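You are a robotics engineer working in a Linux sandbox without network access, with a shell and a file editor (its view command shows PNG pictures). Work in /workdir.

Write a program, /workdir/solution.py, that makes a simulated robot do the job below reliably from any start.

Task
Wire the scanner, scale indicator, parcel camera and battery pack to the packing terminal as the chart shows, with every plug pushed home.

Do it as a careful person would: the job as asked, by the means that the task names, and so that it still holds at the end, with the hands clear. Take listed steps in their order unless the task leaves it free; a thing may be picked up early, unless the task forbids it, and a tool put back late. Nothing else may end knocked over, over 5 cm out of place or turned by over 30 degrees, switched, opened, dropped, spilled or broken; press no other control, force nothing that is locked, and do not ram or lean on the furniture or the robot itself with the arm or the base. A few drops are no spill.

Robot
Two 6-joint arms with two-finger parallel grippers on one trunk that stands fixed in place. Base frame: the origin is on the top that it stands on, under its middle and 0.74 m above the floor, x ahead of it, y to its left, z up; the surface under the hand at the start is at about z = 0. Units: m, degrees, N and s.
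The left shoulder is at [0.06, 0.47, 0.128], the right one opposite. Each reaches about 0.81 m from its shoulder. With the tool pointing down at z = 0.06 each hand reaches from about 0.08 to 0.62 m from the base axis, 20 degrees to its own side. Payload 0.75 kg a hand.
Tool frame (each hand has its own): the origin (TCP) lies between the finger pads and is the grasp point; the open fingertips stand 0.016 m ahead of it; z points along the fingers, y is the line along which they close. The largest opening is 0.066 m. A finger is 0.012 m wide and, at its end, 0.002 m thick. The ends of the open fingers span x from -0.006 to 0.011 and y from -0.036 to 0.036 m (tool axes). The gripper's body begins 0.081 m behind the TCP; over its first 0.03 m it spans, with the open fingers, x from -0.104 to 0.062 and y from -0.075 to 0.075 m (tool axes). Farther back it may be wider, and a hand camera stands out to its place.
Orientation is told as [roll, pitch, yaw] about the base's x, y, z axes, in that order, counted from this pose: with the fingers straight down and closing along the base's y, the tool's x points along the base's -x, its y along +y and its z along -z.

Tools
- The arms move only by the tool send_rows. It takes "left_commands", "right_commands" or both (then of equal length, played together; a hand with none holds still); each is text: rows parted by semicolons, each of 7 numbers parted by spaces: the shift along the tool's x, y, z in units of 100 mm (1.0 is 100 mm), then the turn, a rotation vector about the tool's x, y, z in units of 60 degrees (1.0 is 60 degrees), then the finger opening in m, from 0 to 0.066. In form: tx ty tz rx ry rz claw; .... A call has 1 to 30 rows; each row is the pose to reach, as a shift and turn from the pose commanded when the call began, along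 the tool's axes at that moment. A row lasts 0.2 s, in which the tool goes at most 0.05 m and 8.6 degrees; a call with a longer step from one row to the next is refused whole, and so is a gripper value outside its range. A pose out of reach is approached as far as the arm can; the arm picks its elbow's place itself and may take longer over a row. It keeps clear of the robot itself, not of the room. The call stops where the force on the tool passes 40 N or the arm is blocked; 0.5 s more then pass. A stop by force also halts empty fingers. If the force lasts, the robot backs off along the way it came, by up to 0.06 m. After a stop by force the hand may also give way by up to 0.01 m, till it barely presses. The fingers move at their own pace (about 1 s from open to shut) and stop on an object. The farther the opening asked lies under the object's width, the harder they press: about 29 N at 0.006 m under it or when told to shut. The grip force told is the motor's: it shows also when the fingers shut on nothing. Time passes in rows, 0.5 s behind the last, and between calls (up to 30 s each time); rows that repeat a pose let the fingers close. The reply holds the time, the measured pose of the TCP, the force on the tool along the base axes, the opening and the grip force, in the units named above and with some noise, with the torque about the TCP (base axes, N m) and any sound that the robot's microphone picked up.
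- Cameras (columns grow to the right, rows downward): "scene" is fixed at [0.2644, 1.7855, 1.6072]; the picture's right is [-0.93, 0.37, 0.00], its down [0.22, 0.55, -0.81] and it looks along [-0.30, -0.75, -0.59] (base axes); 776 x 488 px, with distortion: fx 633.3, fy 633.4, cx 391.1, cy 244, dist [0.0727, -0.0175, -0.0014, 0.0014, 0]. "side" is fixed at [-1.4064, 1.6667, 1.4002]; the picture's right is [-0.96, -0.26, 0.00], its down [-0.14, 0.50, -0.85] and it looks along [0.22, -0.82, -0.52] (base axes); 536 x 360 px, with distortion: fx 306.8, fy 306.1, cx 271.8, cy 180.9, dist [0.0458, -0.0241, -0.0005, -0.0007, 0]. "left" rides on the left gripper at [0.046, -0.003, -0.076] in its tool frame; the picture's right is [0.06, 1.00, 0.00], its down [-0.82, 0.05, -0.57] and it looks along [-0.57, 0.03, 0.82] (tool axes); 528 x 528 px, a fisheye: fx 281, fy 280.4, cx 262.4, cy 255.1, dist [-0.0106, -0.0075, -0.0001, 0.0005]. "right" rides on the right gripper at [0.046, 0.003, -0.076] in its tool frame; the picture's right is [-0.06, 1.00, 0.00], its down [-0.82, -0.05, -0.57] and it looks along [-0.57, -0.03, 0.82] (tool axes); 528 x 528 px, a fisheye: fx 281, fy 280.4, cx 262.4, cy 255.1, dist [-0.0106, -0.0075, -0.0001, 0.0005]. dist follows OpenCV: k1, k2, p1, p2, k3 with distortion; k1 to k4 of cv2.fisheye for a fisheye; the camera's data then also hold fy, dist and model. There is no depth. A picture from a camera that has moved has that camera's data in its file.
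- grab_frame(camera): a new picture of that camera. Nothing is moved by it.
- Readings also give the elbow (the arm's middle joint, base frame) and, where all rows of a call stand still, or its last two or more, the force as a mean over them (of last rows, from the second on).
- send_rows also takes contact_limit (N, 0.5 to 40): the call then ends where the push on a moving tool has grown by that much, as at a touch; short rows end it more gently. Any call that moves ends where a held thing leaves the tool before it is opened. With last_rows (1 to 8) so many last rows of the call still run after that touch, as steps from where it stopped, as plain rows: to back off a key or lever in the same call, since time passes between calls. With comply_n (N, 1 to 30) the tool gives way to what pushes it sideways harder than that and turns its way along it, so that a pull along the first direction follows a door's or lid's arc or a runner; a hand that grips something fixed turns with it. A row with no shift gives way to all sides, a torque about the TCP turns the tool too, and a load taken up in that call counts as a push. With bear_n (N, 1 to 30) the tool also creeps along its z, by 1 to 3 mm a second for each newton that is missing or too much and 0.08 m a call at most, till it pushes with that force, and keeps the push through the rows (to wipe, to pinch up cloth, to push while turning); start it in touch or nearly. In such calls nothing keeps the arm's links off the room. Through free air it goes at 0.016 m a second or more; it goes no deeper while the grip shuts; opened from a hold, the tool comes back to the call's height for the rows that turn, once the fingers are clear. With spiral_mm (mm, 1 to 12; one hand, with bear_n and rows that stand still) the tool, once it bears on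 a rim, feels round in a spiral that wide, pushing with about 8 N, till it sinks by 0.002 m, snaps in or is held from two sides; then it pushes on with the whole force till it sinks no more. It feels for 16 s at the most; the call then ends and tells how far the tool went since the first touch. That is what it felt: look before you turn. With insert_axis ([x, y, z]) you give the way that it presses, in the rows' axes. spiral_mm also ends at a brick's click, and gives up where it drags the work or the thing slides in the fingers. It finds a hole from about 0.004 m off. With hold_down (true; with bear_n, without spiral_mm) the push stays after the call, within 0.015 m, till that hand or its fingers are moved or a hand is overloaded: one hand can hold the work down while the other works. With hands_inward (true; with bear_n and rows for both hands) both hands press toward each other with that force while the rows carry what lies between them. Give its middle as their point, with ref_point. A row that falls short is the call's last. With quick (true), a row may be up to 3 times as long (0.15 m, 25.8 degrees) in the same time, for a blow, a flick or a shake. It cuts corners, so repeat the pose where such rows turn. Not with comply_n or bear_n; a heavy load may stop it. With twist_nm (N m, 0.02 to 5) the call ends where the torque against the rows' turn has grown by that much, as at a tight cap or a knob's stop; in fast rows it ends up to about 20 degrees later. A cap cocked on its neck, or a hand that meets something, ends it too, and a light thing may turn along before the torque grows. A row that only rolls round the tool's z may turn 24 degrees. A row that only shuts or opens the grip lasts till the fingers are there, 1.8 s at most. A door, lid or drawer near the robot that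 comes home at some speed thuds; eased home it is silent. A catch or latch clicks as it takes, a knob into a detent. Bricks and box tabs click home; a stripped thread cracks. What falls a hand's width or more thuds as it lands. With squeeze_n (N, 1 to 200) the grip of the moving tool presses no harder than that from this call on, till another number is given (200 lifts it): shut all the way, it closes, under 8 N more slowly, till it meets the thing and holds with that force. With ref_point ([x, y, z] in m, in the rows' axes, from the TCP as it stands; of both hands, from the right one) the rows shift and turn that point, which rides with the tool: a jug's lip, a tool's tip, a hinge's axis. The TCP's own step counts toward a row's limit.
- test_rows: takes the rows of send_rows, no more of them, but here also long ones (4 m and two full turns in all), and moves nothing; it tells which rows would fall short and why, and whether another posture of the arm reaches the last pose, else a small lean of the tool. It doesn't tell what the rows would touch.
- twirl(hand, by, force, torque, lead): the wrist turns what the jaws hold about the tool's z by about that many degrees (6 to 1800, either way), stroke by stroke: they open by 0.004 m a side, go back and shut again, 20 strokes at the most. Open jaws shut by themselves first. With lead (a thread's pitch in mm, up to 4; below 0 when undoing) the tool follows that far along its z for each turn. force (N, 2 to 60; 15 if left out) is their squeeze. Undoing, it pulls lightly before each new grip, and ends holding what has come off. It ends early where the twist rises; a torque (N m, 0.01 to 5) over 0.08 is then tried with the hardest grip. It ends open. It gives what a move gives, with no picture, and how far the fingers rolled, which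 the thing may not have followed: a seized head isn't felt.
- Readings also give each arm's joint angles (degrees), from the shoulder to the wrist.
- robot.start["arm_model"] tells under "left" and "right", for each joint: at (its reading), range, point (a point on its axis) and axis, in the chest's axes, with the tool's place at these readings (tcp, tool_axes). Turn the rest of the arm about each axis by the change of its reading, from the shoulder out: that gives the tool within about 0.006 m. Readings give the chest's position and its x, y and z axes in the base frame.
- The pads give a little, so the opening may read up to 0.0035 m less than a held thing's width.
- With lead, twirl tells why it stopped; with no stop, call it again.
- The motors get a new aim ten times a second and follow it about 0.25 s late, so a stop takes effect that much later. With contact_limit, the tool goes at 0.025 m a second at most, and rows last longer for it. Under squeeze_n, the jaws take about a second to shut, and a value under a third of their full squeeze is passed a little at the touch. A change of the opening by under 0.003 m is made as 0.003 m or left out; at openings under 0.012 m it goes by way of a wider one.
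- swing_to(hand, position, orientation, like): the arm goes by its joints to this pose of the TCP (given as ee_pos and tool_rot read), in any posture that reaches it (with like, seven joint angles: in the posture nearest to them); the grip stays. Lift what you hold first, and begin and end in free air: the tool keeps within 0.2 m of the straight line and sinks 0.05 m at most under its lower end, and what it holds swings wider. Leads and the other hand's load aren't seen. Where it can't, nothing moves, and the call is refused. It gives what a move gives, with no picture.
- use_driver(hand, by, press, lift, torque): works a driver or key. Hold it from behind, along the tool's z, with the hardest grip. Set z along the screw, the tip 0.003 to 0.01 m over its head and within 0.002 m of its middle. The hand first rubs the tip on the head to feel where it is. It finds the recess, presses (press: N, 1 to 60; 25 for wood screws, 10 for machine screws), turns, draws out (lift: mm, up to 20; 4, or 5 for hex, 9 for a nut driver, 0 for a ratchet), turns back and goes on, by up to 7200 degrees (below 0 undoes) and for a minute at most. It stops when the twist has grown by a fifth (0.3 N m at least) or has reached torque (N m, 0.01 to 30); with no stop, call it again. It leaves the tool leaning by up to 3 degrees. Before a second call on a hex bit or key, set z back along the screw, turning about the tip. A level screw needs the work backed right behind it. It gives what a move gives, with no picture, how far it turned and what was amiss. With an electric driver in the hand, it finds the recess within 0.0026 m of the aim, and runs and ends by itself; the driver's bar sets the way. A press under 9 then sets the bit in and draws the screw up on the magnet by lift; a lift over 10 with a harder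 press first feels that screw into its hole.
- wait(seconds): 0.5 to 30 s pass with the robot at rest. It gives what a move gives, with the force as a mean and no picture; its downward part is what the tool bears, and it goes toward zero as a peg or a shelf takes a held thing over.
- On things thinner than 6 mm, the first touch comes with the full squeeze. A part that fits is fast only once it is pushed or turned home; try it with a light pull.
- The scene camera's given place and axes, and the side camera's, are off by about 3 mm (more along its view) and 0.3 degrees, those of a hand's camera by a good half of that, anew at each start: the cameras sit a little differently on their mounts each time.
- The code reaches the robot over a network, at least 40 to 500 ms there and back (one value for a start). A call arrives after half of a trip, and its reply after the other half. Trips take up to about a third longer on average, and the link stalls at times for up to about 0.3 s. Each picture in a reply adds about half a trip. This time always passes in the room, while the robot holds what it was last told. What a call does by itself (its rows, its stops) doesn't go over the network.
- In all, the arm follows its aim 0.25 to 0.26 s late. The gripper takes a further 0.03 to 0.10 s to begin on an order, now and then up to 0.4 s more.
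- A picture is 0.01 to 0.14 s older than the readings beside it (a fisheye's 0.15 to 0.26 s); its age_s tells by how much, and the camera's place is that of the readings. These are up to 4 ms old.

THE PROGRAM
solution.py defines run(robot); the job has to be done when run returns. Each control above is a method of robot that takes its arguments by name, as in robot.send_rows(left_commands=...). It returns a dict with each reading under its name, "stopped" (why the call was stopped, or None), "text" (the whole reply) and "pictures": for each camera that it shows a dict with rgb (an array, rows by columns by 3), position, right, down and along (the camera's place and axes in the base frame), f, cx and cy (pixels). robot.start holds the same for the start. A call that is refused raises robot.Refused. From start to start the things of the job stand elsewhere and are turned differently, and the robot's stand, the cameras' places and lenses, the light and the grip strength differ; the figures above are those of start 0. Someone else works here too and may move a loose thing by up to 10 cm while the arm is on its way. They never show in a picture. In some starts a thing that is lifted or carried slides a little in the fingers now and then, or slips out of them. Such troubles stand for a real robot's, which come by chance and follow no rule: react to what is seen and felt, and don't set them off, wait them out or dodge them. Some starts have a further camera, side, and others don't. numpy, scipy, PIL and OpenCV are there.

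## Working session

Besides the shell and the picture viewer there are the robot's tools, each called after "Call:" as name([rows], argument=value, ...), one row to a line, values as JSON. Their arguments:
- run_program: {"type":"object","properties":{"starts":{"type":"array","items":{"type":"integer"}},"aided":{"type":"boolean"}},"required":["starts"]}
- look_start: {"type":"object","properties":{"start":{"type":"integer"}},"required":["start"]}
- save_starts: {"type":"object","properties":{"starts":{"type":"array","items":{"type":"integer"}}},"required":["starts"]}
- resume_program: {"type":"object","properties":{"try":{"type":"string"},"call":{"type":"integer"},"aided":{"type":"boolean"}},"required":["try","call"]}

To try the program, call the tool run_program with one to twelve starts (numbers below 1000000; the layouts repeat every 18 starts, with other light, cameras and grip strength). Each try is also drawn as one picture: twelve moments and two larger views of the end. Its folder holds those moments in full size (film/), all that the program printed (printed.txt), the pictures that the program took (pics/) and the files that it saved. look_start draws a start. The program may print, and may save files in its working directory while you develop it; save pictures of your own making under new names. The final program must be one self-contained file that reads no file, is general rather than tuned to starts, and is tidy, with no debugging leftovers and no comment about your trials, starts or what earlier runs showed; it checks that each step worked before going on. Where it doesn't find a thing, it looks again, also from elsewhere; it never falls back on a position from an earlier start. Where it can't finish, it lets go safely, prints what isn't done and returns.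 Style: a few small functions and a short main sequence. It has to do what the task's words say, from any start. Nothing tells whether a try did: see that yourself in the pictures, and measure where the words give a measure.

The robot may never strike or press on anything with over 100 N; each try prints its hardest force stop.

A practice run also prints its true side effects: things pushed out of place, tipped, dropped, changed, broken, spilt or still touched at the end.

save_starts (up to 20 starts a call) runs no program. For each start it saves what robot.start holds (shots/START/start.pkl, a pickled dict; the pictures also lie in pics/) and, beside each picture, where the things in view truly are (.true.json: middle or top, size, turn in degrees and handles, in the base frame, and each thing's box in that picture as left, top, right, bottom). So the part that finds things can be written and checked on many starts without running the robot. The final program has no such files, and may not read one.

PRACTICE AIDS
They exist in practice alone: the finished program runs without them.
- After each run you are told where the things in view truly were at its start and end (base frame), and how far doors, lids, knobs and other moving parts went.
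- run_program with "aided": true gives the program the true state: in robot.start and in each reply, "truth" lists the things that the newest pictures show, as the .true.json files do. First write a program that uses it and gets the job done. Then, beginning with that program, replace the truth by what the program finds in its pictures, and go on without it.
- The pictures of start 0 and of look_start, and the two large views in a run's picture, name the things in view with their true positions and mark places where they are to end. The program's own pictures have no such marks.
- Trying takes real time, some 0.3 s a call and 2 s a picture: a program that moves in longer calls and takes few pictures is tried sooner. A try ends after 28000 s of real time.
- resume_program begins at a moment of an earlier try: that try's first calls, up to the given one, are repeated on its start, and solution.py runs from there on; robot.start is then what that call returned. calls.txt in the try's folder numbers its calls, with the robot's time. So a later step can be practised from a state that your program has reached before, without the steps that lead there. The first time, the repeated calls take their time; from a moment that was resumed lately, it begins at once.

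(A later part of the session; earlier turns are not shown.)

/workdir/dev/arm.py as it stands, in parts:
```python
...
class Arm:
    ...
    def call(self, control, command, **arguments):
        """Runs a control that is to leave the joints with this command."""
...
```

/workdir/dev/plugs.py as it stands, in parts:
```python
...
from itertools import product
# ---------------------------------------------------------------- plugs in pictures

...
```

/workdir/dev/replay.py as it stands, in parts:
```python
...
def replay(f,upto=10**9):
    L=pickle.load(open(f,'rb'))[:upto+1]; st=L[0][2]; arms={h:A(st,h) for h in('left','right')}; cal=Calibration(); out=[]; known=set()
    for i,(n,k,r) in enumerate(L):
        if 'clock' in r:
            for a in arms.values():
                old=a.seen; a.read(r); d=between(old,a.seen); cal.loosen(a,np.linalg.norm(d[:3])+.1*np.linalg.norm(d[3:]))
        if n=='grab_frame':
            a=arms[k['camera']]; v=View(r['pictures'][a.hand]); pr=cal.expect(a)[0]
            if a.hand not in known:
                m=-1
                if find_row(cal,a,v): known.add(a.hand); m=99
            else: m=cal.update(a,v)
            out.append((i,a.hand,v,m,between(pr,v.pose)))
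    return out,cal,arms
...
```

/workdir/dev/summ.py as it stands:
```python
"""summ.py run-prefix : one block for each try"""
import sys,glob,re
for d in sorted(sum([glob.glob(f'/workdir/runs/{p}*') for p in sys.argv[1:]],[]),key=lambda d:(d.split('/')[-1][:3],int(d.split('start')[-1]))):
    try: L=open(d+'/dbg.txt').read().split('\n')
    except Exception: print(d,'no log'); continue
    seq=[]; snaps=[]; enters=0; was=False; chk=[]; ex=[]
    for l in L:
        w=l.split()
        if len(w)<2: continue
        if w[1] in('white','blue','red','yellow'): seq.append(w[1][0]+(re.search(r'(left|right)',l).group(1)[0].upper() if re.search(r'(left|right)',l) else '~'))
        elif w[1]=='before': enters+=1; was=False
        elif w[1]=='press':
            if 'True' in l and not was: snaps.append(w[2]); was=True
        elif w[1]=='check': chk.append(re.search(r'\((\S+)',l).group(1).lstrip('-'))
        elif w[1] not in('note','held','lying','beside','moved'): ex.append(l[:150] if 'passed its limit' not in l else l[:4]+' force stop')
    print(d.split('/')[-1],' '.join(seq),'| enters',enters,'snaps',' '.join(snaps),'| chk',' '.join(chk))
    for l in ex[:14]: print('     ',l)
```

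Call:
run_program(starts=[12,13,14,15,16,17,18,27])

```text
start 12: the program ran to its end; ended at 445 s after 279 calls; force stops 1, the hardest at 40 N; side effects: none; picture: runs/018_start12/film.png
truly, at the start (base frame, m): yellow lead middle [0.303, 0.255, 0.003]; yellow plug middle [0.379, 0.347, 0.006], turned -61.0 degrees; yellow plug middle [0.421, 0.272, 0.006], turned -61.0 degrees; white lead middle [0.246, 0.095, 0.004]; white plug middle [0.338, 0.184, 0.006], turned -63.0 degrees; white plug middle [0.361, 0.101, 0.006], turned -63.0 degrees; blue lead middle [0.272, 0.008, 0.004]; blue plug middle [0.381, 0.061, 0.007], turned -81.0 degrees; blue plug middle [0.389, -0.022, 0.007], turned -86.0 degrees; red lead middle [0.264, -0.132, 0.003]; red plug middle [0.383, -0.126, 0.007], turned -109.0 degrees; red plug middle [0.356, -0.208, 0.007], turned -109.0 degrees; long divider strip middle [0.292, -0.35, 0.033], turned -90.0 degrees; long divider strip middle [0.336, -0.35, 0.033], turned -90.0 degrees; short divider strip middle [0.38, -0.35, 0.033], turned -90.0 degrees; strip stand middle [0.358, -0.35, 0.011], turned -90.0 degrees
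truly, at the end (base frame, m): yellow lead middle [0.363, 0.215, 0.019]; yellow plug middle [0.457, 0.335, 0.032], turned -90.0 degrees; yellow plug middle [0.457, 0.095, 0.032], turned -90.0 degrees; white lead middle [0.359, 0.155, 0.016]; white plug middle [0.46, 0.235, 0.032], turned -90.0 degrees; white plug middle [0.46, 0.145, 0.032], turned -90.0 degrees; blue lead middle [0.361, 0.012, 0.014]; blue plug middle [0.448, 0.031, 0.009], turned -125.0 degrees; blue plug middle [0.459, -0.095, 0.033], turned -90.0 degrees; red lead middle [0.363, -0.075, 0.017]; red plug middle [0.458, 0.045, 0.032], turned -90.0 degrees; red plug middle [0.458, -0.195, 0.032], turned -90.0 degrees; long divider strip middle [0.292, -0.35, 0.033], turned -90.0 degrees; long divider strip middle [0.336, -0.35, 0.033], turned -90.0 degrees; short divider strip middle [0.38, -0.35, 0.033], turned -90.0 degrees; strip stand middle [0.358, -0.35, 0.011], turned -90.0 degrees

start 13: the program ran to its end; ended at 372 s after 295 calls; force stops 0; side effects: none; picture: runs/018_start13/film.png
truly, at the start (base frame, m): yellow lead middle [0.29, 0.309, 0.003]; yellow plug middle [0.399, 0.356, 0.006], turned -88.0 degrees; yellow plug middle [0.402, 0.27, 0.006], turned -88.0 degrees; white lead middle [0.274, 0.191, 0.003]; white plug middle [0.394, 0.211, 0.006], turned -101.0 degrees; white plug middle [0.378, 0.127, 0.006], turned -101.0 degrees; blue lead middle [0.295, 0.043, 0.003]; blue plug middle [0.414, 0.069, 0.007], turned -98.0 degrees; blue plug middle [0.401, -0.016, 0.007], turned -98.0 degrees; red lead middle [0.292, -0.19, 0.003]; red plug middle [0.363, -0.094, 0.007], turned -58.0 degrees; red plug middle [0.409, -0.167, 0.007], turned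 -58.0 degrees; long divider strip middle [0.336, -0.35, 0.033], turned -90.0 degrees; short divider strip middle [0.38, -0.35, 0.033], turned -90.0 degrees; long divider strip middle [0.292, -0.35, 0.033], turned -90.0 degrees; short divider strip middle [0.424, -0.35, 0.033], turned -90.0 degrees
truly, at the end (base frame, m): yellow lead middle [0.362, 0.216, 0.021]; yellow plug middle [0.457, 0.335, 0.032], turned -90.0 degrees; yellow plug middle [0.457, 0.095, 0.032], turned -90.0 degrees; white lead middle [0.348, 0.185, 0.015]; white plug middle [0.46, 0.235, 0.032], turned -90.0 degrees; white plug middle [0.46, 0.145, 0.032], turned -90.0 degrees; blue lead middle [0.403, 0.013, 0.027]; blue plug middle [0.459, -0.005, 0.032], turned -90.0 degrees; blue plug middle [0.459, -0.094, 0.032], turned -92.0 degrees; red lead middle [0.363, -0.075, 0.016]; red plug middle [0.458, 0.045, 0.032], turned -90.0 degrees; red plug middle [0.458, -0.195, 0.032], turned -90.0 degrees; long divider strip middle [0.292, -0.35, 0.033], turned -90.0 degrees; long divider strip middle [0.336, -0.35, 0.033], turned -90.0 degrees; short divider strip middle [0.38, -0.35, 0.033], turned -90.0 degrees; strip stand middle [0.358, -0.35, 0.011], turned -90.0 degrees

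start 14: the program ran to its end; ended at 384 s after 292 calls; force stops 2, the hardest at 40 N; side effects: none; picture: runs/018_start14/film.png
truly, at the start (base frame, m): yellow lead middle [0.325, 0.24, 0.003]; yellow plug middle [0.4, 0.323, 0.006], turned -55.0 degrees; yellow plug middle [0.449, 0.252, 0.006], turned -55.0 degrees; white lead middle [0.267, 0.144, 0.003]; white plug middle [0.379, 0.192, 0.006], turned -87.0 degrees; white plug middle [0.383, 0.107, 0.006], turned -87.0 degrees; blue lead middle [0.307, -0.039, 0.005]; blue plug middle [0.398, 0.035, 0.007], turned -68.0 degrees; blue plug middle [0.429, -0.045, 0.007], turned -68.0 degrees; red lead middle [0.178, -0.057, 0.003]; red plug middle [0.29, -0.015, 0.007], turned -91.0 degrees; red plug middle [0.289, -0.101, 0.007], turned -91.0 degrees; wiring chart middle [0.674, 0.146, 0.165], turned -91.0 degrees; long divider strip middle [0.292, -0.35, 0.033], turned -90.0 degrees; long divider strip middle [0.336, -0.35, 0.033], turned -90.0 degrees; short divider strip middle [0.38, -0.35, 0.033], turned -90.0 degrees
truly, at the end (base frame, m): yellow lead middle [0.363, 0.222, 0.021]; yellow plug middle [0.457, 0.335, 0.032], turned -90.0 degrees; yellow plug middle [0.457, 0.095, 0.032], turned -91.0 degrees; white lead middle [0.348, 0.185, 0.016]; white plug middle [0.46, 0.235, 0.032], turned -90.0 degrees; white plug middle [0.46, 0.145, 0.032], turned -90.0 degrees; blue lead middle [0.371, -0.004, 0.018]; blue plug middle [0.459, -0.005, 0.032], turned -91.0 degrees; blue plug middle [0.459, -0.095, 0.032], turned -91.0 degrees; red lead middle [0.363, -0.075, 0.017]; red plug middle [0.457, 0.045, 0.033], turned -89.0 degrees; red plug middle [0.457, -0.195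, 0.032], turned -90.0 degrees; long divider strip middle [0.292, -0.35, 0.033], turned -90.0 degrees; long divider strip middle [0.336, -0.35, 0.033], turned -90.0 degrees; short divider strip middle [0.38, -0.35, 0.033], turned -90.0 degrees; strip stand middle [0.358, -0.35, 0.011], turned -90.0 degrees

start 15: the program ran to its end; ended at 537 s after 319 calls; force stops 3, the hardest at 40 N; side effects: none; picture: runs/018_start15/film.png
truly, at the start (base frame, m): yellow lead middle [0.185, 0.168, 0.003]; yellow plug middle [0.282, 0.238, 0.006], turned -75.0 degrees; yellow plug middle [0.304, 0.155, 0.006], turned -75.0 degrees; white lead middle [0.304, 0.12, 0.004]; white plug middle [0.418, 0.158, 0.006], turned -92.0 degrees; white plug middle [0.415, 0.072, 0.006], turned -92.0 degrees; blue lead middle [0.296, 0.074, 0.003]; blue plug middle [0.409, 0.118, 0.007], turned -90.0 degrees; blue plug middle [0.409, 0.032, 0.007], turned -90.0 degrees; red lead middle [0.283, -0.05, 0.003]; red plug middle [0.395, -0.009, 0.007], turned -91.0 degrees; red plug middle [0.394, -0.095, 0.007], turned -91.0 degrees; long divider strip middle [0.292, -0.35, 0.033], turned -90.0 degrees; long divider strip middle [0.336, -0.35, 0.033], turned -90.0 degrees; short divider strip middle [0.38, -0.35, 0.033], turned -90.0 degrees; strip stand middle [0.358, -0.35, 0.011], turned -90.0 degrees
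truly, at the end (base frame, m): yellow lead middle [0.363, 0.215, 0.016]; yellow plug middle [0.457, 0.335, 0.032], turned -90.0 degrees; yellow plug middle [0.457, 0.095, 0.032], turned -90.0 degrees; white lead middle [0.369, 0.147, 0.02]; white plug middle [0.46, 0.235, 0.032], turned -89.0 degrees; white plug middle [0.46, 0.145, 0.032], turned -90.0 degrees; blue lead middle [0.348, -0.052, 0.016]; blue plug middle [0.459, -0.005, 0.032], turned -90.0 degrees; blue plug middle [0.459, -0.095, 0.032], turned -90.0 degrees; red lead middle [0.364, -0.074, 0.016]; red plug middle [0.458, 0.045, 0.032], turned -90.0 degrees; red plug middle [0.458, -0.195, 0.032], turned -90.0 degrees; long divider strip middle [0.292, -0.35, 0.033], turned -90.0 degrees; long divider strip middle [0.336, -0.35, 0.033], turned -90.0 degrees; short divider strip middle [0.38, -0.35, 0.033], turned -90.0 degrees; strip stand middle [0.358, -0.35, 0.011], turned -90.0 degrees

start 16: the program ran to its end; ended at 1600 s after 1194 calls; force stops 0; side effects: none; picture: runs/018_start16/film.png
truly, at the start (base frame, m): yellow lead middle [0.191, 0.234, 0.003]; yellow plug middle [0.287, 0.304, 0.006], turned -75.0 degrees; yellow plug middle [0.309, 0.221, 0.006], turned -75.0 degrees; white lead middle [0.307, 0.097, 0.004]; white plug middle [0.383, 0.192, 0.006], turned -59.0 degrees; white plug middle [0.427, 0.118, 0.006], turned -59.0 degrees; blue lead middle [0.295, 0.039, 0.003]; blue plug middle [0.412, 0.067, 0.007], turned -98.0 degrees; blue plug middle [0.402, -0.019, 0.007], turned -97.0 degrees; red lead middle [0.322, -0.149, 0.003]; red plug middle [0.411, -0.069, 0.007], turned -69.0 degrees; red plug middle [0.441, -0.149, 0.007], turned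 -69.0 degrees; wiring chart middle [0.679, 0.105, 0.165], turned -93.0 degrees; long divider strip middle [0.292, -0.35, 0.033], turned -90.0 degrees; long divider strip middle [0.336, -0.35, 0.033], turned -90.0 degrees; short divider strip middle [0.38, -0.35, 0.033], turned -90.0 degrees
truly, at the end (base frame, m): yellow lead middle [0.362, 0.214, 0.027]; yellow plug middle [0.457, 0.335, 0.032], turned -90.0 degrees; yellow plug middle [0.457, 0.095, 0.032], turned -90.0 degrees; white lead middle [0.367, 0.144, 0.02]; white plug middle [0.46, 0.235, 0.032], turned -90.0 degrees; white plug middle [0.46, 0.145, 0.032], turned -90.0 degrees; blue lead middle [0.353, 0.003, 0.011]; blue plug middle [0.446, 0.042, 0.009], turned -103.0 degrees; blue plug middle [0.459, -0.095, 0.032], turned -90.0 degrees; red lead middle [0.363, -0.074, 0.017]; red plug middle [0.458, 0.045, 0.032], turned -90.0 degrees; red plug middle [0.458, -0.195, 0.032], turned -91.0 degrees; long divider strip middle [0.292, -0.35, 0.033], turned -90.0 degrees; long divider strip middle [0.336, -0.35, 0.033], turned -90.0 degrees; short divider strip middle [0.38, -0.35, 0.033], turned -90.0 degrees; strip stand middle [0.358, -0.35, 0.011], turned -90.0 degrees

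start 17: the program ran to its end; ended at 341 s after 261 calls; force stops 0; side effects: none; picture: runs/018_start17/film.png
truly, at the start (base frame, m): yellow lead middle [0.251, 0.391, 0.003]; yellow plug middle [0.356, 0.445, 0.006], turned -84.0 degrees; yellow plug middle [0.366, 0.36, 0.006], turned -84.0 degrees; white lead middle [0.219, 0.251, 0.003]; white plug middle [0.327, 0.308, 0.006], turned -83.0 degrees; white plug middle [0.338, 0.223, 0.006], turned -83.0 degrees; blue lead middle [0.212, 0.114, 0.004]; blue plug middle [0.333, 0.125, 0.007], turned -106.0 degrees; blue plug middle [0.309, 0.042, 0.007], turned -105.0 degrees; red lead middle [0.271, 0.032, 0.003]; red plug middle [0.389, 0.047, 0.007], turned -104.0 degrees; red plug middle [0.37, -0.037, 0.007], turned -104.0 degrees; ink carton middle [0.308, -0.45, 0.025], turned -90.0 degrees; green ink bottle middle [0.381, -0.59, 0.04], turned -110.0 degrees; ink carton leaflet middle [0.587, -0.45, 0.133], turned -90.0 degrees; blue ink bottle middle [0.307, -0.59, 0.04], turned -110.0 degrees
truly, at the end (base frame, m): yellow lead middle [0.312, 0.316, 0.02]; yellow plug middle [0.407, 0.435, 0.032], turned -90.0 degrees; yellow plug middle [0.407, 0.195, 0.032], turned -90.0 degrees; white lead middle [0.298, 0.285, 0.015]; white plug middle [0.41, 0.335, 0.032], turned -90.0 degrees; white plug middle [0.41, 0.245, 0.032], turned -90.0 degrees; blue lead middle [0.298, 0.052, 0.016]; blue plug middle [0.409, 0.095, 0.032], turned -90.0 degrees; blue plug middle [0.409, 0.005, 0.032], turned -90.0 degrees; red lead middle [0.313, 0.026, 0.017]; red plug middle [0.408, 0.145, 0.032], turned -90.0 degrees; red plug middle [0.408, -0.095, 0.032], turned -90.0 degrees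; ink carton middle [0.308, -0.45, 0.025], turned -90.0 degrees; long divider strip middle [0.286, -0.25, 0.033], turned -90.0 degrees; short divider strip middle [0.33, -0.25, 0.033], turned -90.0 degrees; long divider strip middle [0.242, -0.25, 0.033], turned -90.0 degrees

start 18: the program ran to its end; ended at 416 s after 250 calls; force stops 0; side effects: none; picture: runs/018_start18/film.png
truly, at the start (base frame, m): yellow lead middle [0.276, 0.386, 0.003]; yellow plug middle [0.395, 0.37, 0.006], turned -119.0 degrees; yellow plug middle [0.353, 0.295, 0.006], turned -119.0 degrees; white lead middle [0.219, 0.161, 0.003]; white plug middle [0.33, 0.21, 0.006], turned -87.0 degrees; white plug middle [0.335, 0.124, 0.006], turned -87.0 degrees; blue lead middle [0.193, 0.053, 0.003]; blue plug middle [0.314, 0.041, 0.007], turned -116.0 degrees; blue plug middle [0.276, -0.036, 0.007], turned -116.0 degrees; red lead middle [0.211, -0.229, 0.003]; red plug middle [0.277, -0.129, 0.007], turned -55.0 degrees; red plug middle [0.327, -0.2, 0.007], turned -55.0 degrees; wiring chart middle [0.633, 0.001, 0.165], turned -88.0 degrees; short divider strip middle [0.33, -0.35, 0.033], turned -90.0 degrees; short divider strip middle [0.374, -0.35, 0.033], turned -90.0 degrees; long divider strip middle [0.286, -0.35, 0.033], turned -90.0 degrees
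truly, at the end (base frame, m): yellow lead middle [0.312, 0.215, 0.021]; yellow plug middle [0.407, 0.335, 0.032], turned -89.0 degrees; yellow plug middle [0.407, 0.095, 0.032], turned -90.0 degrees; white lead middle [0.298, 0.188, 0.015]; white plug middle [0.41, 0.235, 0.032], turned -90.0 degrees; white plug middle [0.41, 0.145, 0.032], turned -90.0 degrees; blue lead middle [0.298, -0.048, 0.015]; blue plug middle [0.409, -0.005, 0.032], turned -90.0 degrees; blue plug middle [0.409, -0.095, 0.032], turned -90.0 degrees; red lead middle [0.312, -0.074, 0.021]; red plug middle [0.408, 0.045, 0.032], turned -90.0 degrees; red plug middle [0.408, -0.195, 0.032], turned -90.0 degrees; long divider strip middle [0.286, -0.35, 0.033], turned -90.0 degrees; short divider strip middle [0.33, -0.35, 0.033], turned -90.0 degrees; long divider strip middle [0.242, -0.35, 0.033], turned -90.0 degrees; short divider strip middle [0.374, -0.35, 0.033], turned -90.0 degrees

start 27: the program ran to its end; ended at 439 s after 290 calls; force stops 1, the hardest at 40 N; side effects: none; picture: runs/018_start27/film.png
truly, at the start (base frame, m): yellow lead middle [0.321, 0.419, 0.003]; yellow plug middle [0.437, 0.391, 0.006], turned -125.0 degrees; yellow plug middle [0.387, 0.32, 0.006], turned -125.0 degrees; white lead middle [0.242, 0.223, 0.004]; white plug middle [0.356, 0.267, 0.006], turned -90.0 degrees; white plug middle [0.356, 0.181, 0.006], turned -90.0 degrees; blue lead middle [0.282, 0.182, 0.003]; blue plug middle [0.393, 0.23, 0.007], turned -87.0 degrees; blue plug middle [0.397, 0.144, 0.007], turned -87.0 degrees; red lead middle [0.248, 0.019, 0.003]; red plug middle [0.365, -0.004, 0.007], turned -123.0 degrees; red plug middle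 [0.319, -0.077, 0.007], turned -123.0 degrees; ink carton middle [0.358, -0.45, 0.025], turned -90.0 degrees; green ink bottle middle [0.431, -0.59, 0.04], turned -110.0 degrees; blue ink bottle middle [0.357, -0.59, 0.04], turned -110.0 degrees; green ink bottle middle [0.283, -0.59, 0.04], turned -90.0 degrees
truly, at the end (base frame, m): yellow lead middle [0.363, 0.315, 0.016]; yellow plug middle [0.457, 0.435, 0.032], turned -90.0 degrees; yellow plug middle [0.457, 0.195, 0.032], turned -90.0 degrees; white lead middle [0.383, 0.23, 0.02]; white plug middle [0.46, 0.335, 0.032], turned -89.0 degrees; white plug middle [0.46, 0.245, 0.032], turned -90.0 degrees; blue lead middle [0.376, 0.084, 0.019]; blue plug middle [0.459, 0.095, 0.032], turned -89.0 degrees; blue plug middle [0.459, 0.005, 0.032], turned -91.0 degrees; red lead middle [0.363, 0.026, 0.017]; red plug middle [0.458, 0.145, 0.032], turned -89.0 degrees; red plug middle [0.458, -0.095, 0.032], turned -90.0 degrees; ink carton middle [0.358, -0.45, 0.025], turned -90.0 degrees; long divider strip middle [0.292, -0.25, 0.033], turned -90.0 degrees; long divider strip middle [0.336, -0.25, 0.033], turned -90.0 degrees; short divider strip middle [0.38, -0.25, 0.033], turned -90.0 degrees
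```

```bash
cd /workdir; python dev/summ.py 018
```

```text
018_start12 wL wL wL y~ yL rR b~ yL rR bR bL b~ b~ b~ b~ b~ b~ b~ b~ b~ | enters 7 snaps 15 21 18 18 24 18 15 | chk 
      79  aside (-75.0 315.0 6.0 | 0 0 0) 0.0 0.175 left 15 
      135  aside (-75.0 -65.0 7.0 | 0 0 0) 0.0021833181 0.1 left 22 
      201  force stop
      237 TROUBLE the blue plug is out of reach 
      242 TROUBLE the blue plug is out of reach 
      247 TROUBLE the blue plug is out of reach 
      252 TROUBLE the blue plug is out of reach 
      257 TROUBLE the blue plug is out of reach 
      262 TROUBLE the blue plug is out of reach 
      267 TROUBLE the blue plug is out of reach 
      272 TROUBLE the blue plug is out of reach 
      277 TROUBLE the blue plug is out of reach 
      279 END 0 {-0.075: 9} 
018_start13 wL bR bL bL rR rR rR rR yL yL wL rR | enters 8 snaps 21 21 21 15 24 15 15 12 | chk 14.9 14.8 15.1 14.7 15.0 15.4 15.2 14.9
      153  draws back 
      162 TROUBLE the red lead is caught 
      295 END 8 {-0.025: 1} 
018_start14 bR bR wL yL yL wL rL rR rR | enters 9 snaps 24 18 15 18 18 21 21 | chk 14.9 14.7 15.8 16.0 14.6 15.2 15.5 14.5 14.6 14.5 14.7
      51   force stop
      147  draws back 
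      196  draws back 
      212  force stop
      255  push again red -0.025 0.0009929624438912363 
      292 END 8 {} 
018_start15 wL rR bR yL b~ b~ wL wL rR bR yL | enters 8 snaps 21 15 26 18 21 24 18 | chk 14.8 14.8 18.5 15.1 15.0 15.3 15.3 15.1 14.7
      113  draws back 
      133  aside (-105.0 -45.0 7.0 | 0 0 0) 0.0 0.0 left 22 
      137  aside (-105.0 -45.0 7.0 | 0 0 0) 0.0 0.0 left 22 
      166  draws back 
      212  force stop
      225  draws back 
      241  force stop
      243 TROUBLE the blue plug isnt held well 
      255  draws back 
      282  push again blue -0.075 0.0034866021868067906 
      298  force stop
      319 END 8 {-0.075: 1} 
018_start16 wL wL rR yL b~ rR yL yL bR bR bL bL bL yL bL bL bL bL bL bL bL bL bL bL bL bL bL bL bL bL bL bL bL bL bL bL bL bL bL bL bL bL bL bL bL bL bL bL bL bL bL bL bL bL bL bL bL bL bL bL | enters 7 snaps 18 21 18 21 12 18 15 | chk 
      129  aside (-105.0 -35.0 7.0 | 0 0 0) 0.0 0.0 left 22 
      180  draws back 
      183 TROUBLE the yellow plug isnt held well 
      1194 END 0 {0.025: 1} 
018_start17 wL bL bL yL yL wL rR rL rL | enters 8 snaps 21 24 18 24 15 24 18 24 | chk 14.9 14.6 15.1 14.7 15.3 15.2 15.4 14.6
      261 END 8 {} 
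018_start18 wL wL bL bR bR yL yL yL rR rR | enters 8 snaps 15 18 18 24 21 15 18 18 | chk 14.9 14.9 15.3 14.8 14.9 15.4 14.8 14.8
      250 END 8 {} 
018_start27 bL bL bL wL wL yL rR rL rL yL wL wL wL yL | enters 8 snaps 15 18 15 21 18 15 18 | chk 14.9 14.6 15.3 14.8 15.2 15.3 14.8 14.7
      71   force stop
      121 TROUBLE the yellow lead is caught 
      290 END 8 {0.265: 1} 
```

```bash
cd /workdir; for s in 12 16; do grep -E "^[0-9]+ +(white|blue|red|yellow|aside|note|draws|moved|TROUBLE)" runs/018_start$s/dbg.txt | awk '$1<250 && $1>18' | sed 's/ | 0 0 / /; s/\[(.*//' | cut -c1-150 | awk '{k=$0; sub(/^[0-9]+ /,"",k); if(k!=p) print; p=k}' | head -44; echo; done
```

```text
22   note {y: [], w: [-137,113@27, -114,30@27], b: [-86,-93@3, -93,-10@9], r: [-116,-278@-18, -90,-196@-19]} 
24   note {y: [-51,202@29, -93,277@29], w: [-136,113@27, -114,30@27], b: [-93,-10@9, -86,-93@3], r: [-116,-278@-18, -90,-196@-19]} 
24 white (-114.2 30.3 6.0 27) 0.075 False 
26   note {y: [-51,202@29, -93,277@29], w: [-114,30@27, -136,113@27], b: [-93,-9@9, -86,-93@3], r: [-116,-278@-18, -90,-196@-19]} 
48 white (-136.4 112.9 6.0 27) 0.165 False 
50   note {y: [-51,202@29, -93,277@29], w: [], b: [-38,-9@-16, -93,-9@9], r: [-116,-278@-18, -90,-196@-19]} 
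50   moved 
52   note {y: [-93,277@29, -51,202@29], w: [-102,153@21], b: [-84,-92@-9, -38,-9@-16], r: [-116,-278@-18, -90,-196@-19]} 
52 white (-102.0 153.3 6.0 21) 0.165 False 
54   note {y: [-94,276@-148, -51,202@29], w: [-102,153@21], b: [-84,-92@-9, -38,-9@-16], r: [-116,-278@-18, -90,-196@-19]} 
77 yellow (-94.3 276.1 6.0 -148) 0.265 False [] 
79   note {y: [-93,277@29, -51,202@29], w: [], b: [-84,-92@-9, -38,-9@-16], r: [-116,-278@-18, -90,-196@-19]} 
79  aside (-75.0 315.0 6.0 0) 0.0 0.175 left 15 
82   note {y: [-94,276@29, -53,200@30], w: [], b: [-84,-92@-9, -38,-9@-16], r: [-116,-278@-18, -90,-196@-19]} 
82   moved 
82 yellow (-94.5 275.5 6.0 29) 0.265 False 
85   note {y: [-52,202@29, -94,277@29], w: [], b: [-84,-92@-9, -38,-9@-16], r: [-116,-278@-18, -90,-196@-19]} 
106 red (-116.4 -277.6 6.5 -18) -0.265 False 
111   note {y: [-52,202@29], w: [], b: [-84,-92@-9, -38,-9@-16], r: [-89,-197@-19, -117,-278@-18]} 
133 blue (-37.8 -9.1 7.0 -16) -0.075 True [] 
135   note {y: [-52,202@29], w: [], b: [-84,-90@-24, -38,-9@-16], r: [-89,-197@-19]} 
135  aside (-75.0 -65.0 7.0 0) 0.0021833181 0.1 left 22 
140   note {y: [-52,202@29], w: [], b: [-84,-91@-24, -47,-5@-25], r: [-89,-197@-19]} 
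150 yellow (-51.6 201.7 6.0 29) 0.025 False 
152   note {y: [-50,203@24], w: [], b: [-75,-65@0, -84,-91@-24], r: [-89,-197@-19]} 
176 red (-89.4 -196.8 6.5 -19) -0.025 False 
181   note {y: [], w: [], b: [-75,-65@0, -84,-91@-24], r: [-85,-195@-6]} 
205 blue (-83.8 -90.8 7.0 -24) -0.165 False 
207   note {y: [], w: [], b: [-86,-97@-34, -74,-61@-46], r: []} 
230 blue (-74.0 -60.8 7.0 -46) -0.075 False 
235   note {y: [], w: [], b: [-24,-39@-37], r: []} 
235   moved 
235 blue (-23.7 -38.7 7.0 -37) -0.075 False [] 
237   note {y: [], w: [], b: [-24,-38@-40], r: []} 
237 TROUBLE the blue plug is out of reach 
239 blue (-23.6 -37.5 7.0 -40) -0.075 False [] 
242   note {y: [], w: [], b: [-24,-38@-40], r: []} 
242 TROUBLE the blue plug is out of reach 
244 blue (-23.8 -37.6 7.0 -40) -0.075 False [] 
247   note {y: [], w: [], b: [-24,-38@-41], r: []} 
247 TROUBLE the blue plug is out of reach 
249 blue (-23.9 -37.6 7.0 -41) -0.075 False [] 

22   note {y: [-163,151@15], w: [-48,47@31], b: [-62,-3@-8, -73,-88@-7], r: [-31,-219@21, -61,-138@21]} 
24   note {y: [-185,234@14, -163,151@15], w: [-92,121@30, -48,47@31], b: [-62,-3@-8, -73,-88@-7], r: [-31,-219@21, -61,-138@21]} 
24 white (-47.7 46.8 6.0 31) 0.075 False 
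26   note {y: [-185,234@14, -163,151@15], w: [-48,47@31, -92,121@30], b: [-62,-3@-8, -73,-88@-7], r: [-31,-219@21, -61,-138@21]} 
48 white (-91.7 120.7 6.0 30) 0.165 False 
50   note {y: [-163,151@15, -185,234@14], w: [-92,124@13], b: [-62,-3@-8, -73,-88@-7], r: [-31,-219@21, -61,-138@21]} 
73 red (-31.4 -218.9 6.5 21) -0.265 False 
78   note {y: [-163,151@15, -185,234@14], w: [], b: [-72,-87@-17, -62,-3@-8], r: [-31,-219@21, -62,-140@21]} 
100 yellow (-184.9 234.0 6.0 14) 0.265 False 
105   note {y: [-163,151@15, -185,234@15], w: [], b: [-72,-87@-17, -62,-3@-8], r: [-62,-140@21]} 
127 blue (-62.0 -2.8 7.0 -8) -0.075 True [] 
129   note {y: [-163,151@15], w: [], b: [-73,-87@-17, -62,-3@-8], r: [-62,-140@21]} 
129  aside (-105.0 -35.0 7.0 0) 0.0 0.0 left 22 
131   note {y: [-163,151@15], w: [], b: [-73,-87@-18, -63,6@-24], r: [-62,-139@19]} 
141 red (-62.0 -138.9 6.5 19) -0.025 False 
146   note {y: [-163,151@15], w: [], b: [-84,-78@-34, -98,-34@-45], r: [-62,-139@21]} 
166 yellow (-163.2 151.3 6.0 15) 0.025 False 
171   note {y: [-149,141@-50], w: [], b: [-84,-78@-34, -98,-34@-45], r: []} 
171   moved 
171 yellow (-148.8 141.5 6.0 -50) 0.025 False 
173   note {y: [-149,141@-49], w: [], b: [-84,-78@-34, -98,-34@-45], r: []} 
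180  draws back 
183 TROUBLE the yellow plug isnt held well 
192   note {y: [-148,135@-54], w: [], b: [-98,-63@-41, -84,-78@-34], r: []} 
192 blue (-83.9 -77.8 7.0 -34) -0.165 False 
197   note {y: [-148,135@-54], w: [], b: [-98,-64@-41, -71,-17@-24], r: []} 
197   moved 
197 blue (-97.8 -63.6 7.0 -41) -0.165 False 
199   note {y: [-148,135@-54], w: [], b: [-71,-17@-24, -98,-64@-41], r: []} 
223 blue (-70.7 -17.4 7.0 -24) -0.075 False 
228   note {y: [-148,135@-54], w: [], b: [-27,-28@-12], r: []} 
228   moved 
228 blue (-27.3 -28.3 7.0 -12) -0.075 False 
230   note {y: [-148,135@-54], w: [], b: [], r: []} 
230   moved 
232   note {y: [-148,135@-54], w: [], b: [], r: []} 
234   note {y: [-149,135@-56], w: [], b: [-27,-28@-13], r: []} 
234 blue (-27.2 -27.8 7.0 -13) -0.075 False 
236   note {y: [-149,135@-56], w: [], b: [], r: []} 
236   moved 
238   note {y: [-149,135@-56], w: [], b: [], r: []} 
245 yellow (-148.8 135.3 6.0 -56) 0.025 False 
```

```bash
cd /workdir; cat > dev/pic.py <<'E'
"""pic.py run cols scale call... : hand pictures of these calls (the next picture at or after each)"""
import sys,pickle,cv2,numpy as np
L=pickle.load(open(f'/workdir/runs/{sys.argv[1]}/log.pkl','rb')); cols,sc=int(sys.argv[2]),float(sys.argv[3]); ims=[]
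for c in map(int,sys.argv[4:]):
    while L[c][0]!='grab_frame': c+=1
    im=list(L[c][2]['pictures'].values())[0]['rgb'][::-1,::-1,::-1][90:]
    im=cv2.resize((255*(im/255.)**.75).astype(np.uint8),None,fx=sc,fy=sc,interpolation=cv2.INTER_AREA)
    cv2.putText(im,str(c),(5,20),0,0.6,(0,255,255),2); ims.append(im)
while len(ims)%cols: ims.append(ims[0]*0)
cv2.imwrite('/workdir/view/a.png',np.vstack([np.hstack(ims[i:i+cols]) for i in range(0,len(ims),cols)]))
E
python dev/pic.py 018_start12 3 0.75 20 26 33 50 135 140 207 214 237
```

```text
(no output)
```

View /workdir/view/a.png

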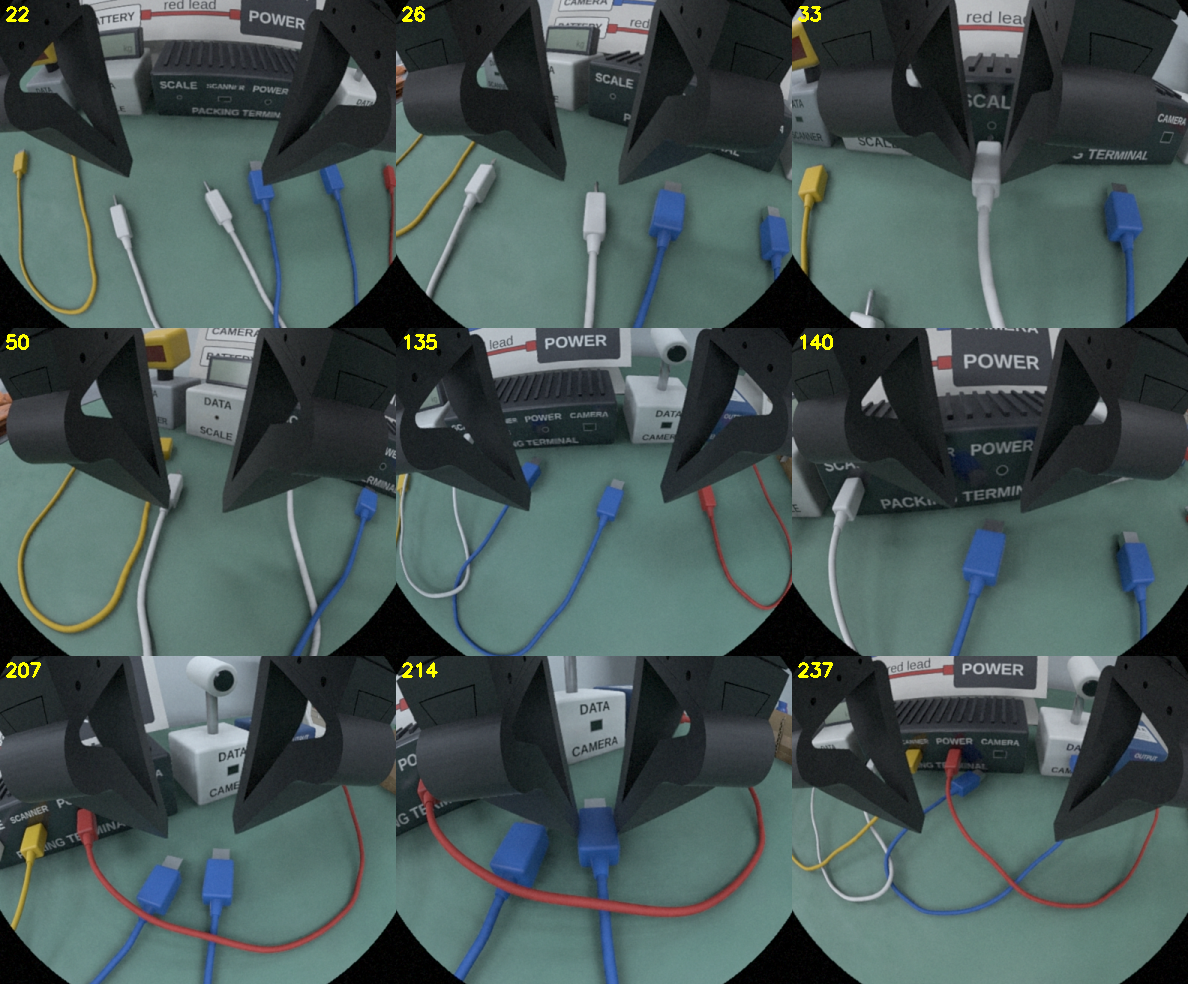

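```bash
cd /workdir; f(){ grep -v -E " note | press " runs/018_start$1/dbg.txt | awk -v a=$2 -v b=$3 '$1>=a && $1<=b' | cut -c1-110; echo; }; f 13 140 200; f 27 100 122; f 15 214 243; f 16 171 183; python dev/pic.py 018_start13 4 0.6 146 153 155 162 172 185 195 285; cp view/a.png view/b.png; python dev/pic.py 018_start27 4 0.6 106 112 115 121; cp view/a.png view/c.png;  python dev/pic.py 018_start15 4 0.6 218 225 228 243; python - <<'E'
import cv2,numpy as np
cv2.imwrite('/workdir/view/a.png',np.vstack([cv2.imread(f'/workdir/view/{x}.png') for x in 'bca']))
E
```

```text
140 red (-109.2 -163.3 6.5 | 0 0 30) -0.025 False [(0.6, right, 30), (0.6, right, 38)] 
142   moved 
144 red (-109.2 -163.4 6.5 | 0 0 30) -0.025 False [(0.58, right, 38), (0.6, right, 30)] 
148   lying (-109.9 -163.3 7.6 | -0 1 30) 0.79 
153   held (0.2 -0.2 -1.0 | 0 -39 -1) 0.72 plug (-110.0 -162.6 7.4 | 0 1 30) 0.0121 
153   beside 0.0 0.07880574 
153  draws back 
156   held (-0.0 -0.2 -1.0 | 1 -39 -0) 0.69 plug (-36.0 -33.4 27.5 | -1 1 -1) 0.0121 
158   held (0.0 -0.2 -1.0 | 1 -38 -1) 0.73 plug (-32.5 -31.7 26.7 | -1 1 -1) 0.0121 
160   held (0.4 -0.2 -1.2 | 1 -39 -0) 0.76 plug (-31.8 -28.7 29.3 | -0 1 -0) 0.0121 
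162   held (0.7 -0.2 -1.4 | 1 -39 -1) 0.74 plug (-31.3 -28.2 32.0 | -0 0 -0) 0.0121 
162 TROUBLE the red lead is caught 
171 yellow (-72.7 286.0 6.0 | 0 0 2) 0.265 False [(0.1, left, 22), (0.53, left, 30)] 
178   lying (-73.5 286.3 6.0 | 0 -0 2) 1.0 
181   held (-0.3 -0.0 -1.0 | 0 -22 -0) 0.99 plug (-72.9 286.1 6.8 | -0 -1 2) 0.017 
181   beside 0.0 0.0 
183   held (-0.4 0.0 -1.1 | 0 -21 0) 0.99 plug (-40.3 264.9 31.2 | -0 -0 -0) 0.017 
185   held (-0.3 0.0 -1.1 | -0 -21 0) 1.0 plug (-34.1 264.3 31.9 | 0 0 -0) 0.017 
186   before (-26.2 265.8 32.1 | 0 0 -0) 
198   held (-0.1 -0.0 -1.2 | -0 -21 0) 1.0 plug (-14.8 265.2 32.3 | 0 -1 -0) 0.017 
200 yellow (-70.3 200.0 6.0 | 0 0 3) 0.025 False [(0.0, left, 22), (0.2, left, 30)] 

102   held (-0.3 -0.4 -1.1 | 0 -20 -0) 0.95 plug (-15.2 74.9 32.7 | -1 1 0) 0.0108 
104 yellow (-35.0 221.2 6.0 | 0 0 -35) 0.265 False [(1.17, left, 38)] 
108   lying (-35.6 220.4 6.1 | -0 -0 -35) 1.0 
113   held (3.3 -0.4 1.6 | -0 -39 1) 0.89 plug (-36.8 218.8 6.4 | -0 0 -36) 0.0168 
113   beside 0.0 0.0 
115   held (3.0 -0.5 1.8 | -0 -39 1) 0.92 plug (-36.3 259.7 33.2 | -2 -1 -1) 0.0168 
117   held (3.1 -0.5 1.8 | -1 -39 1) 0.91 plug (-30.7 260.0 33.8 | -1 -1 0) 0.0168 
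119   held (3.0 -0.5 1.9 | -0 -39 1) 0.95 plug (-30.7 259.9 33.6 | -1 -1 -1) 0.0168 
121   held (3.0 -0.5 1.9 | -0 -39 0) 0.95 plug (-30.4 261.9 33.9 | -1 -1 -0) 0.0168 
121 TROUBLE the yellow lead is caught 

214   held (-0.2 -0.1 1.4 | 0 -39 0) 0.82 plug (-15.3 -24.9 32.4 | 0 -0 0) 0.0119 
216 blue (-97.1 -27.4 7.0 | 0 0 28) -0.075 False [(0.0, right, 22), (0.1, left, 22)] 
220   lying (-96.6 -27.0 7.1 | 0 0 29) 1.0 
225   held (1.0 -0.5 5.2 | 0 -22 -0) 0.93 plug (-96.7 -26.4 6.8 | 0 -0 30) 0.0168 
225   beside 0.0 0.07454361 
225  draws back 
228   held (1.3 -0.5 4.8 | 0 -22 -1) 0.94 plug (-47.6 -73.9 34.8 | 0 0 0) 0.0168 
230   held (1.3 -0.4 4.8 | 0 -22 -1) 0.88 plug (-38.9 -74.6 33.2 | 0 0 -0) 0.0168 
231   before (-30.3 -75.2 33.0 | 0 0 -0) 
241    !! send_rows None stopped in row 4 (right hand): the force on the tool passed its limit at 40 N (the re
243   held (11.4 -0.5 7.0 | -0 -30 1) 0.43 plug (-16.9 -74.2 33.0 | 1 8 -1) 0.0168 
243 TROUBLE the blue plug isnt held well 

171   moved 
171 yellow (-148.8 141.5 6.0 | 0 0 -50) 0.025 False [(0.0, left, 22), (0.23, left, 15)] 
175   lying (-148.7 141.5 6.4 | -0 1 -49) 0.93 
180   held (2.4 -0.2 1.1 | 0 -23 0) 0.85 plug (-144.9 145.6 6.4 | -0 1 -49) 0.0173 
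180   beside 0.0 0.1481512 
180  draws back 
183   held (1.9 0.2 3.5 | 0 -30 1) 0.47 plug (-41.6 51.5 20.3 | 4 9 3) 0.0173 
183 TROUBLE the yellow plug isnt held well 
```

View /workdir/view/a.png

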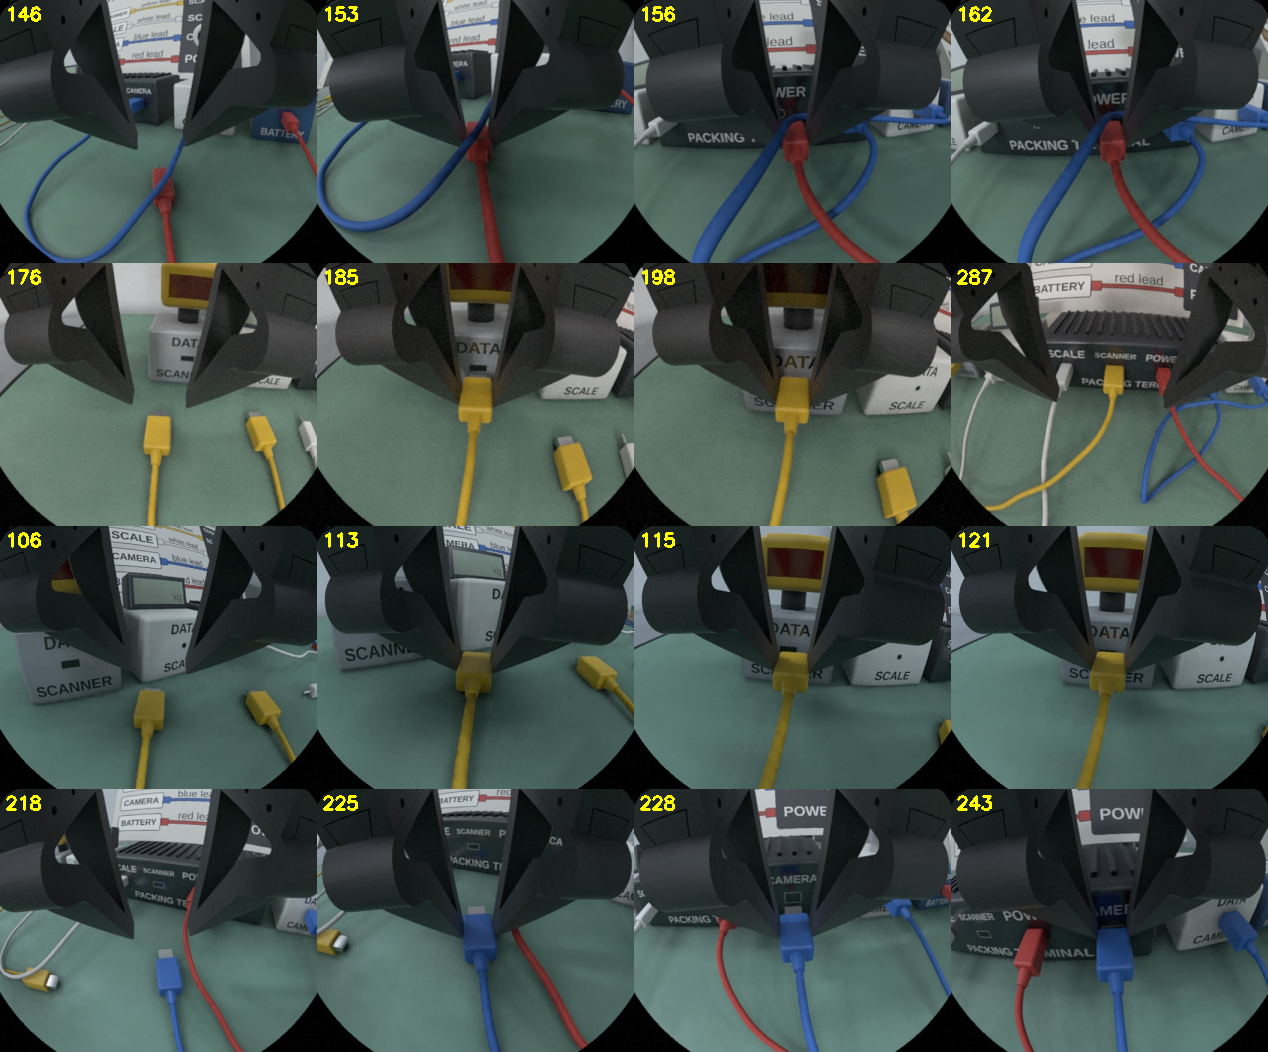

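```bash
cd /workdir; ls; ls dev runs; wc -l dev/*.py solution.py
```

```text
dev
pics
runs
shots
solution.py
start0
view
dev:
__pycache__
a1.py
a2.py
a3.py
a4.py
a5.py
a6.py
again.py
arm.py
b1.py
b2.py
ba.pkl
ba.py
ba2.pkl
build.py
colstat.py
core.py
crop.py
init.pkl
job.py
job_old.py
kin1.py
kp.py
kp2.py
kp3.py
lag.py
lib.py
mont.py
montage0.py
pic.py
plugs.py
pstat.py
reach.py
rec.py
replay.py
row.py
sag.py
shape.py
summ.py
tex.py
theld.py
tips.py
tips2.py
tplugs.py
trow.py
truths.py

runs:
002_start0
003_start0
004_start0
005_start0
006_start0
007_start0
008_start0
009_start0
010_start0
011_start0
012_start0
013_start1
013_start2
013_start3
013_start4
013_start5
013_start6
013_start7
013_start8
013_start9
014_start10
014_start11
014_start12
014_start13
014_start14
014_start15
014_start16
014_start17
015_start0
015_start7
016_start1
016_start2
016_start3
016_start4
016_start5
016_start7
017_start10
017_start11
017_start4
017_start6
017_start8
017_start9
018_start12
018_start13
018_start14
018_start15
018_start16
018_start17
018_start18
018_start27
    10 dev/a1.py
    20 dev/a2.py
    14 dev/a3.py
    23 dev/a4.py
    14 dev/a5.py
    14 dev/a6.py
    22 dev/again.py
   151 dev/arm.py
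    10 dev/b1.py
    27 dev/b2.py
    40 dev/ba.py
    22 dev/build.py
    18 dev/colstat.py
   374 dev/core.py
     9 dev/crop.py
   434 dev/job.py
   233 dev/job_old.py
    30 dev/kin1.py
    18 dev/kp.py
    18 dev/kp2.py
    15 dev/kp3.py
    28 dev/lag.py
    71 dev/lib.py
    13 dev/mont.py
    16 dev/montage0.py
    10 dev/pic.py
   153 dev/plugs.py
    14 dev/pstat.py
    15 dev/reach.py
    31 dev/rec.py
    31 dev/replay.py
   104 dev/row.py
    23 dev/sag.py
    44 dev/shape.py
    17 dev/summ.py
    23 dev/tex.py
    28 dev/theld.py
    12 dev/tips.py
    17 dev/tips2.py
    22 dev/tplugs.py
    13 dev/trow.py
    10 dev/truths.py
  1152 solution.py
  3363 total
```

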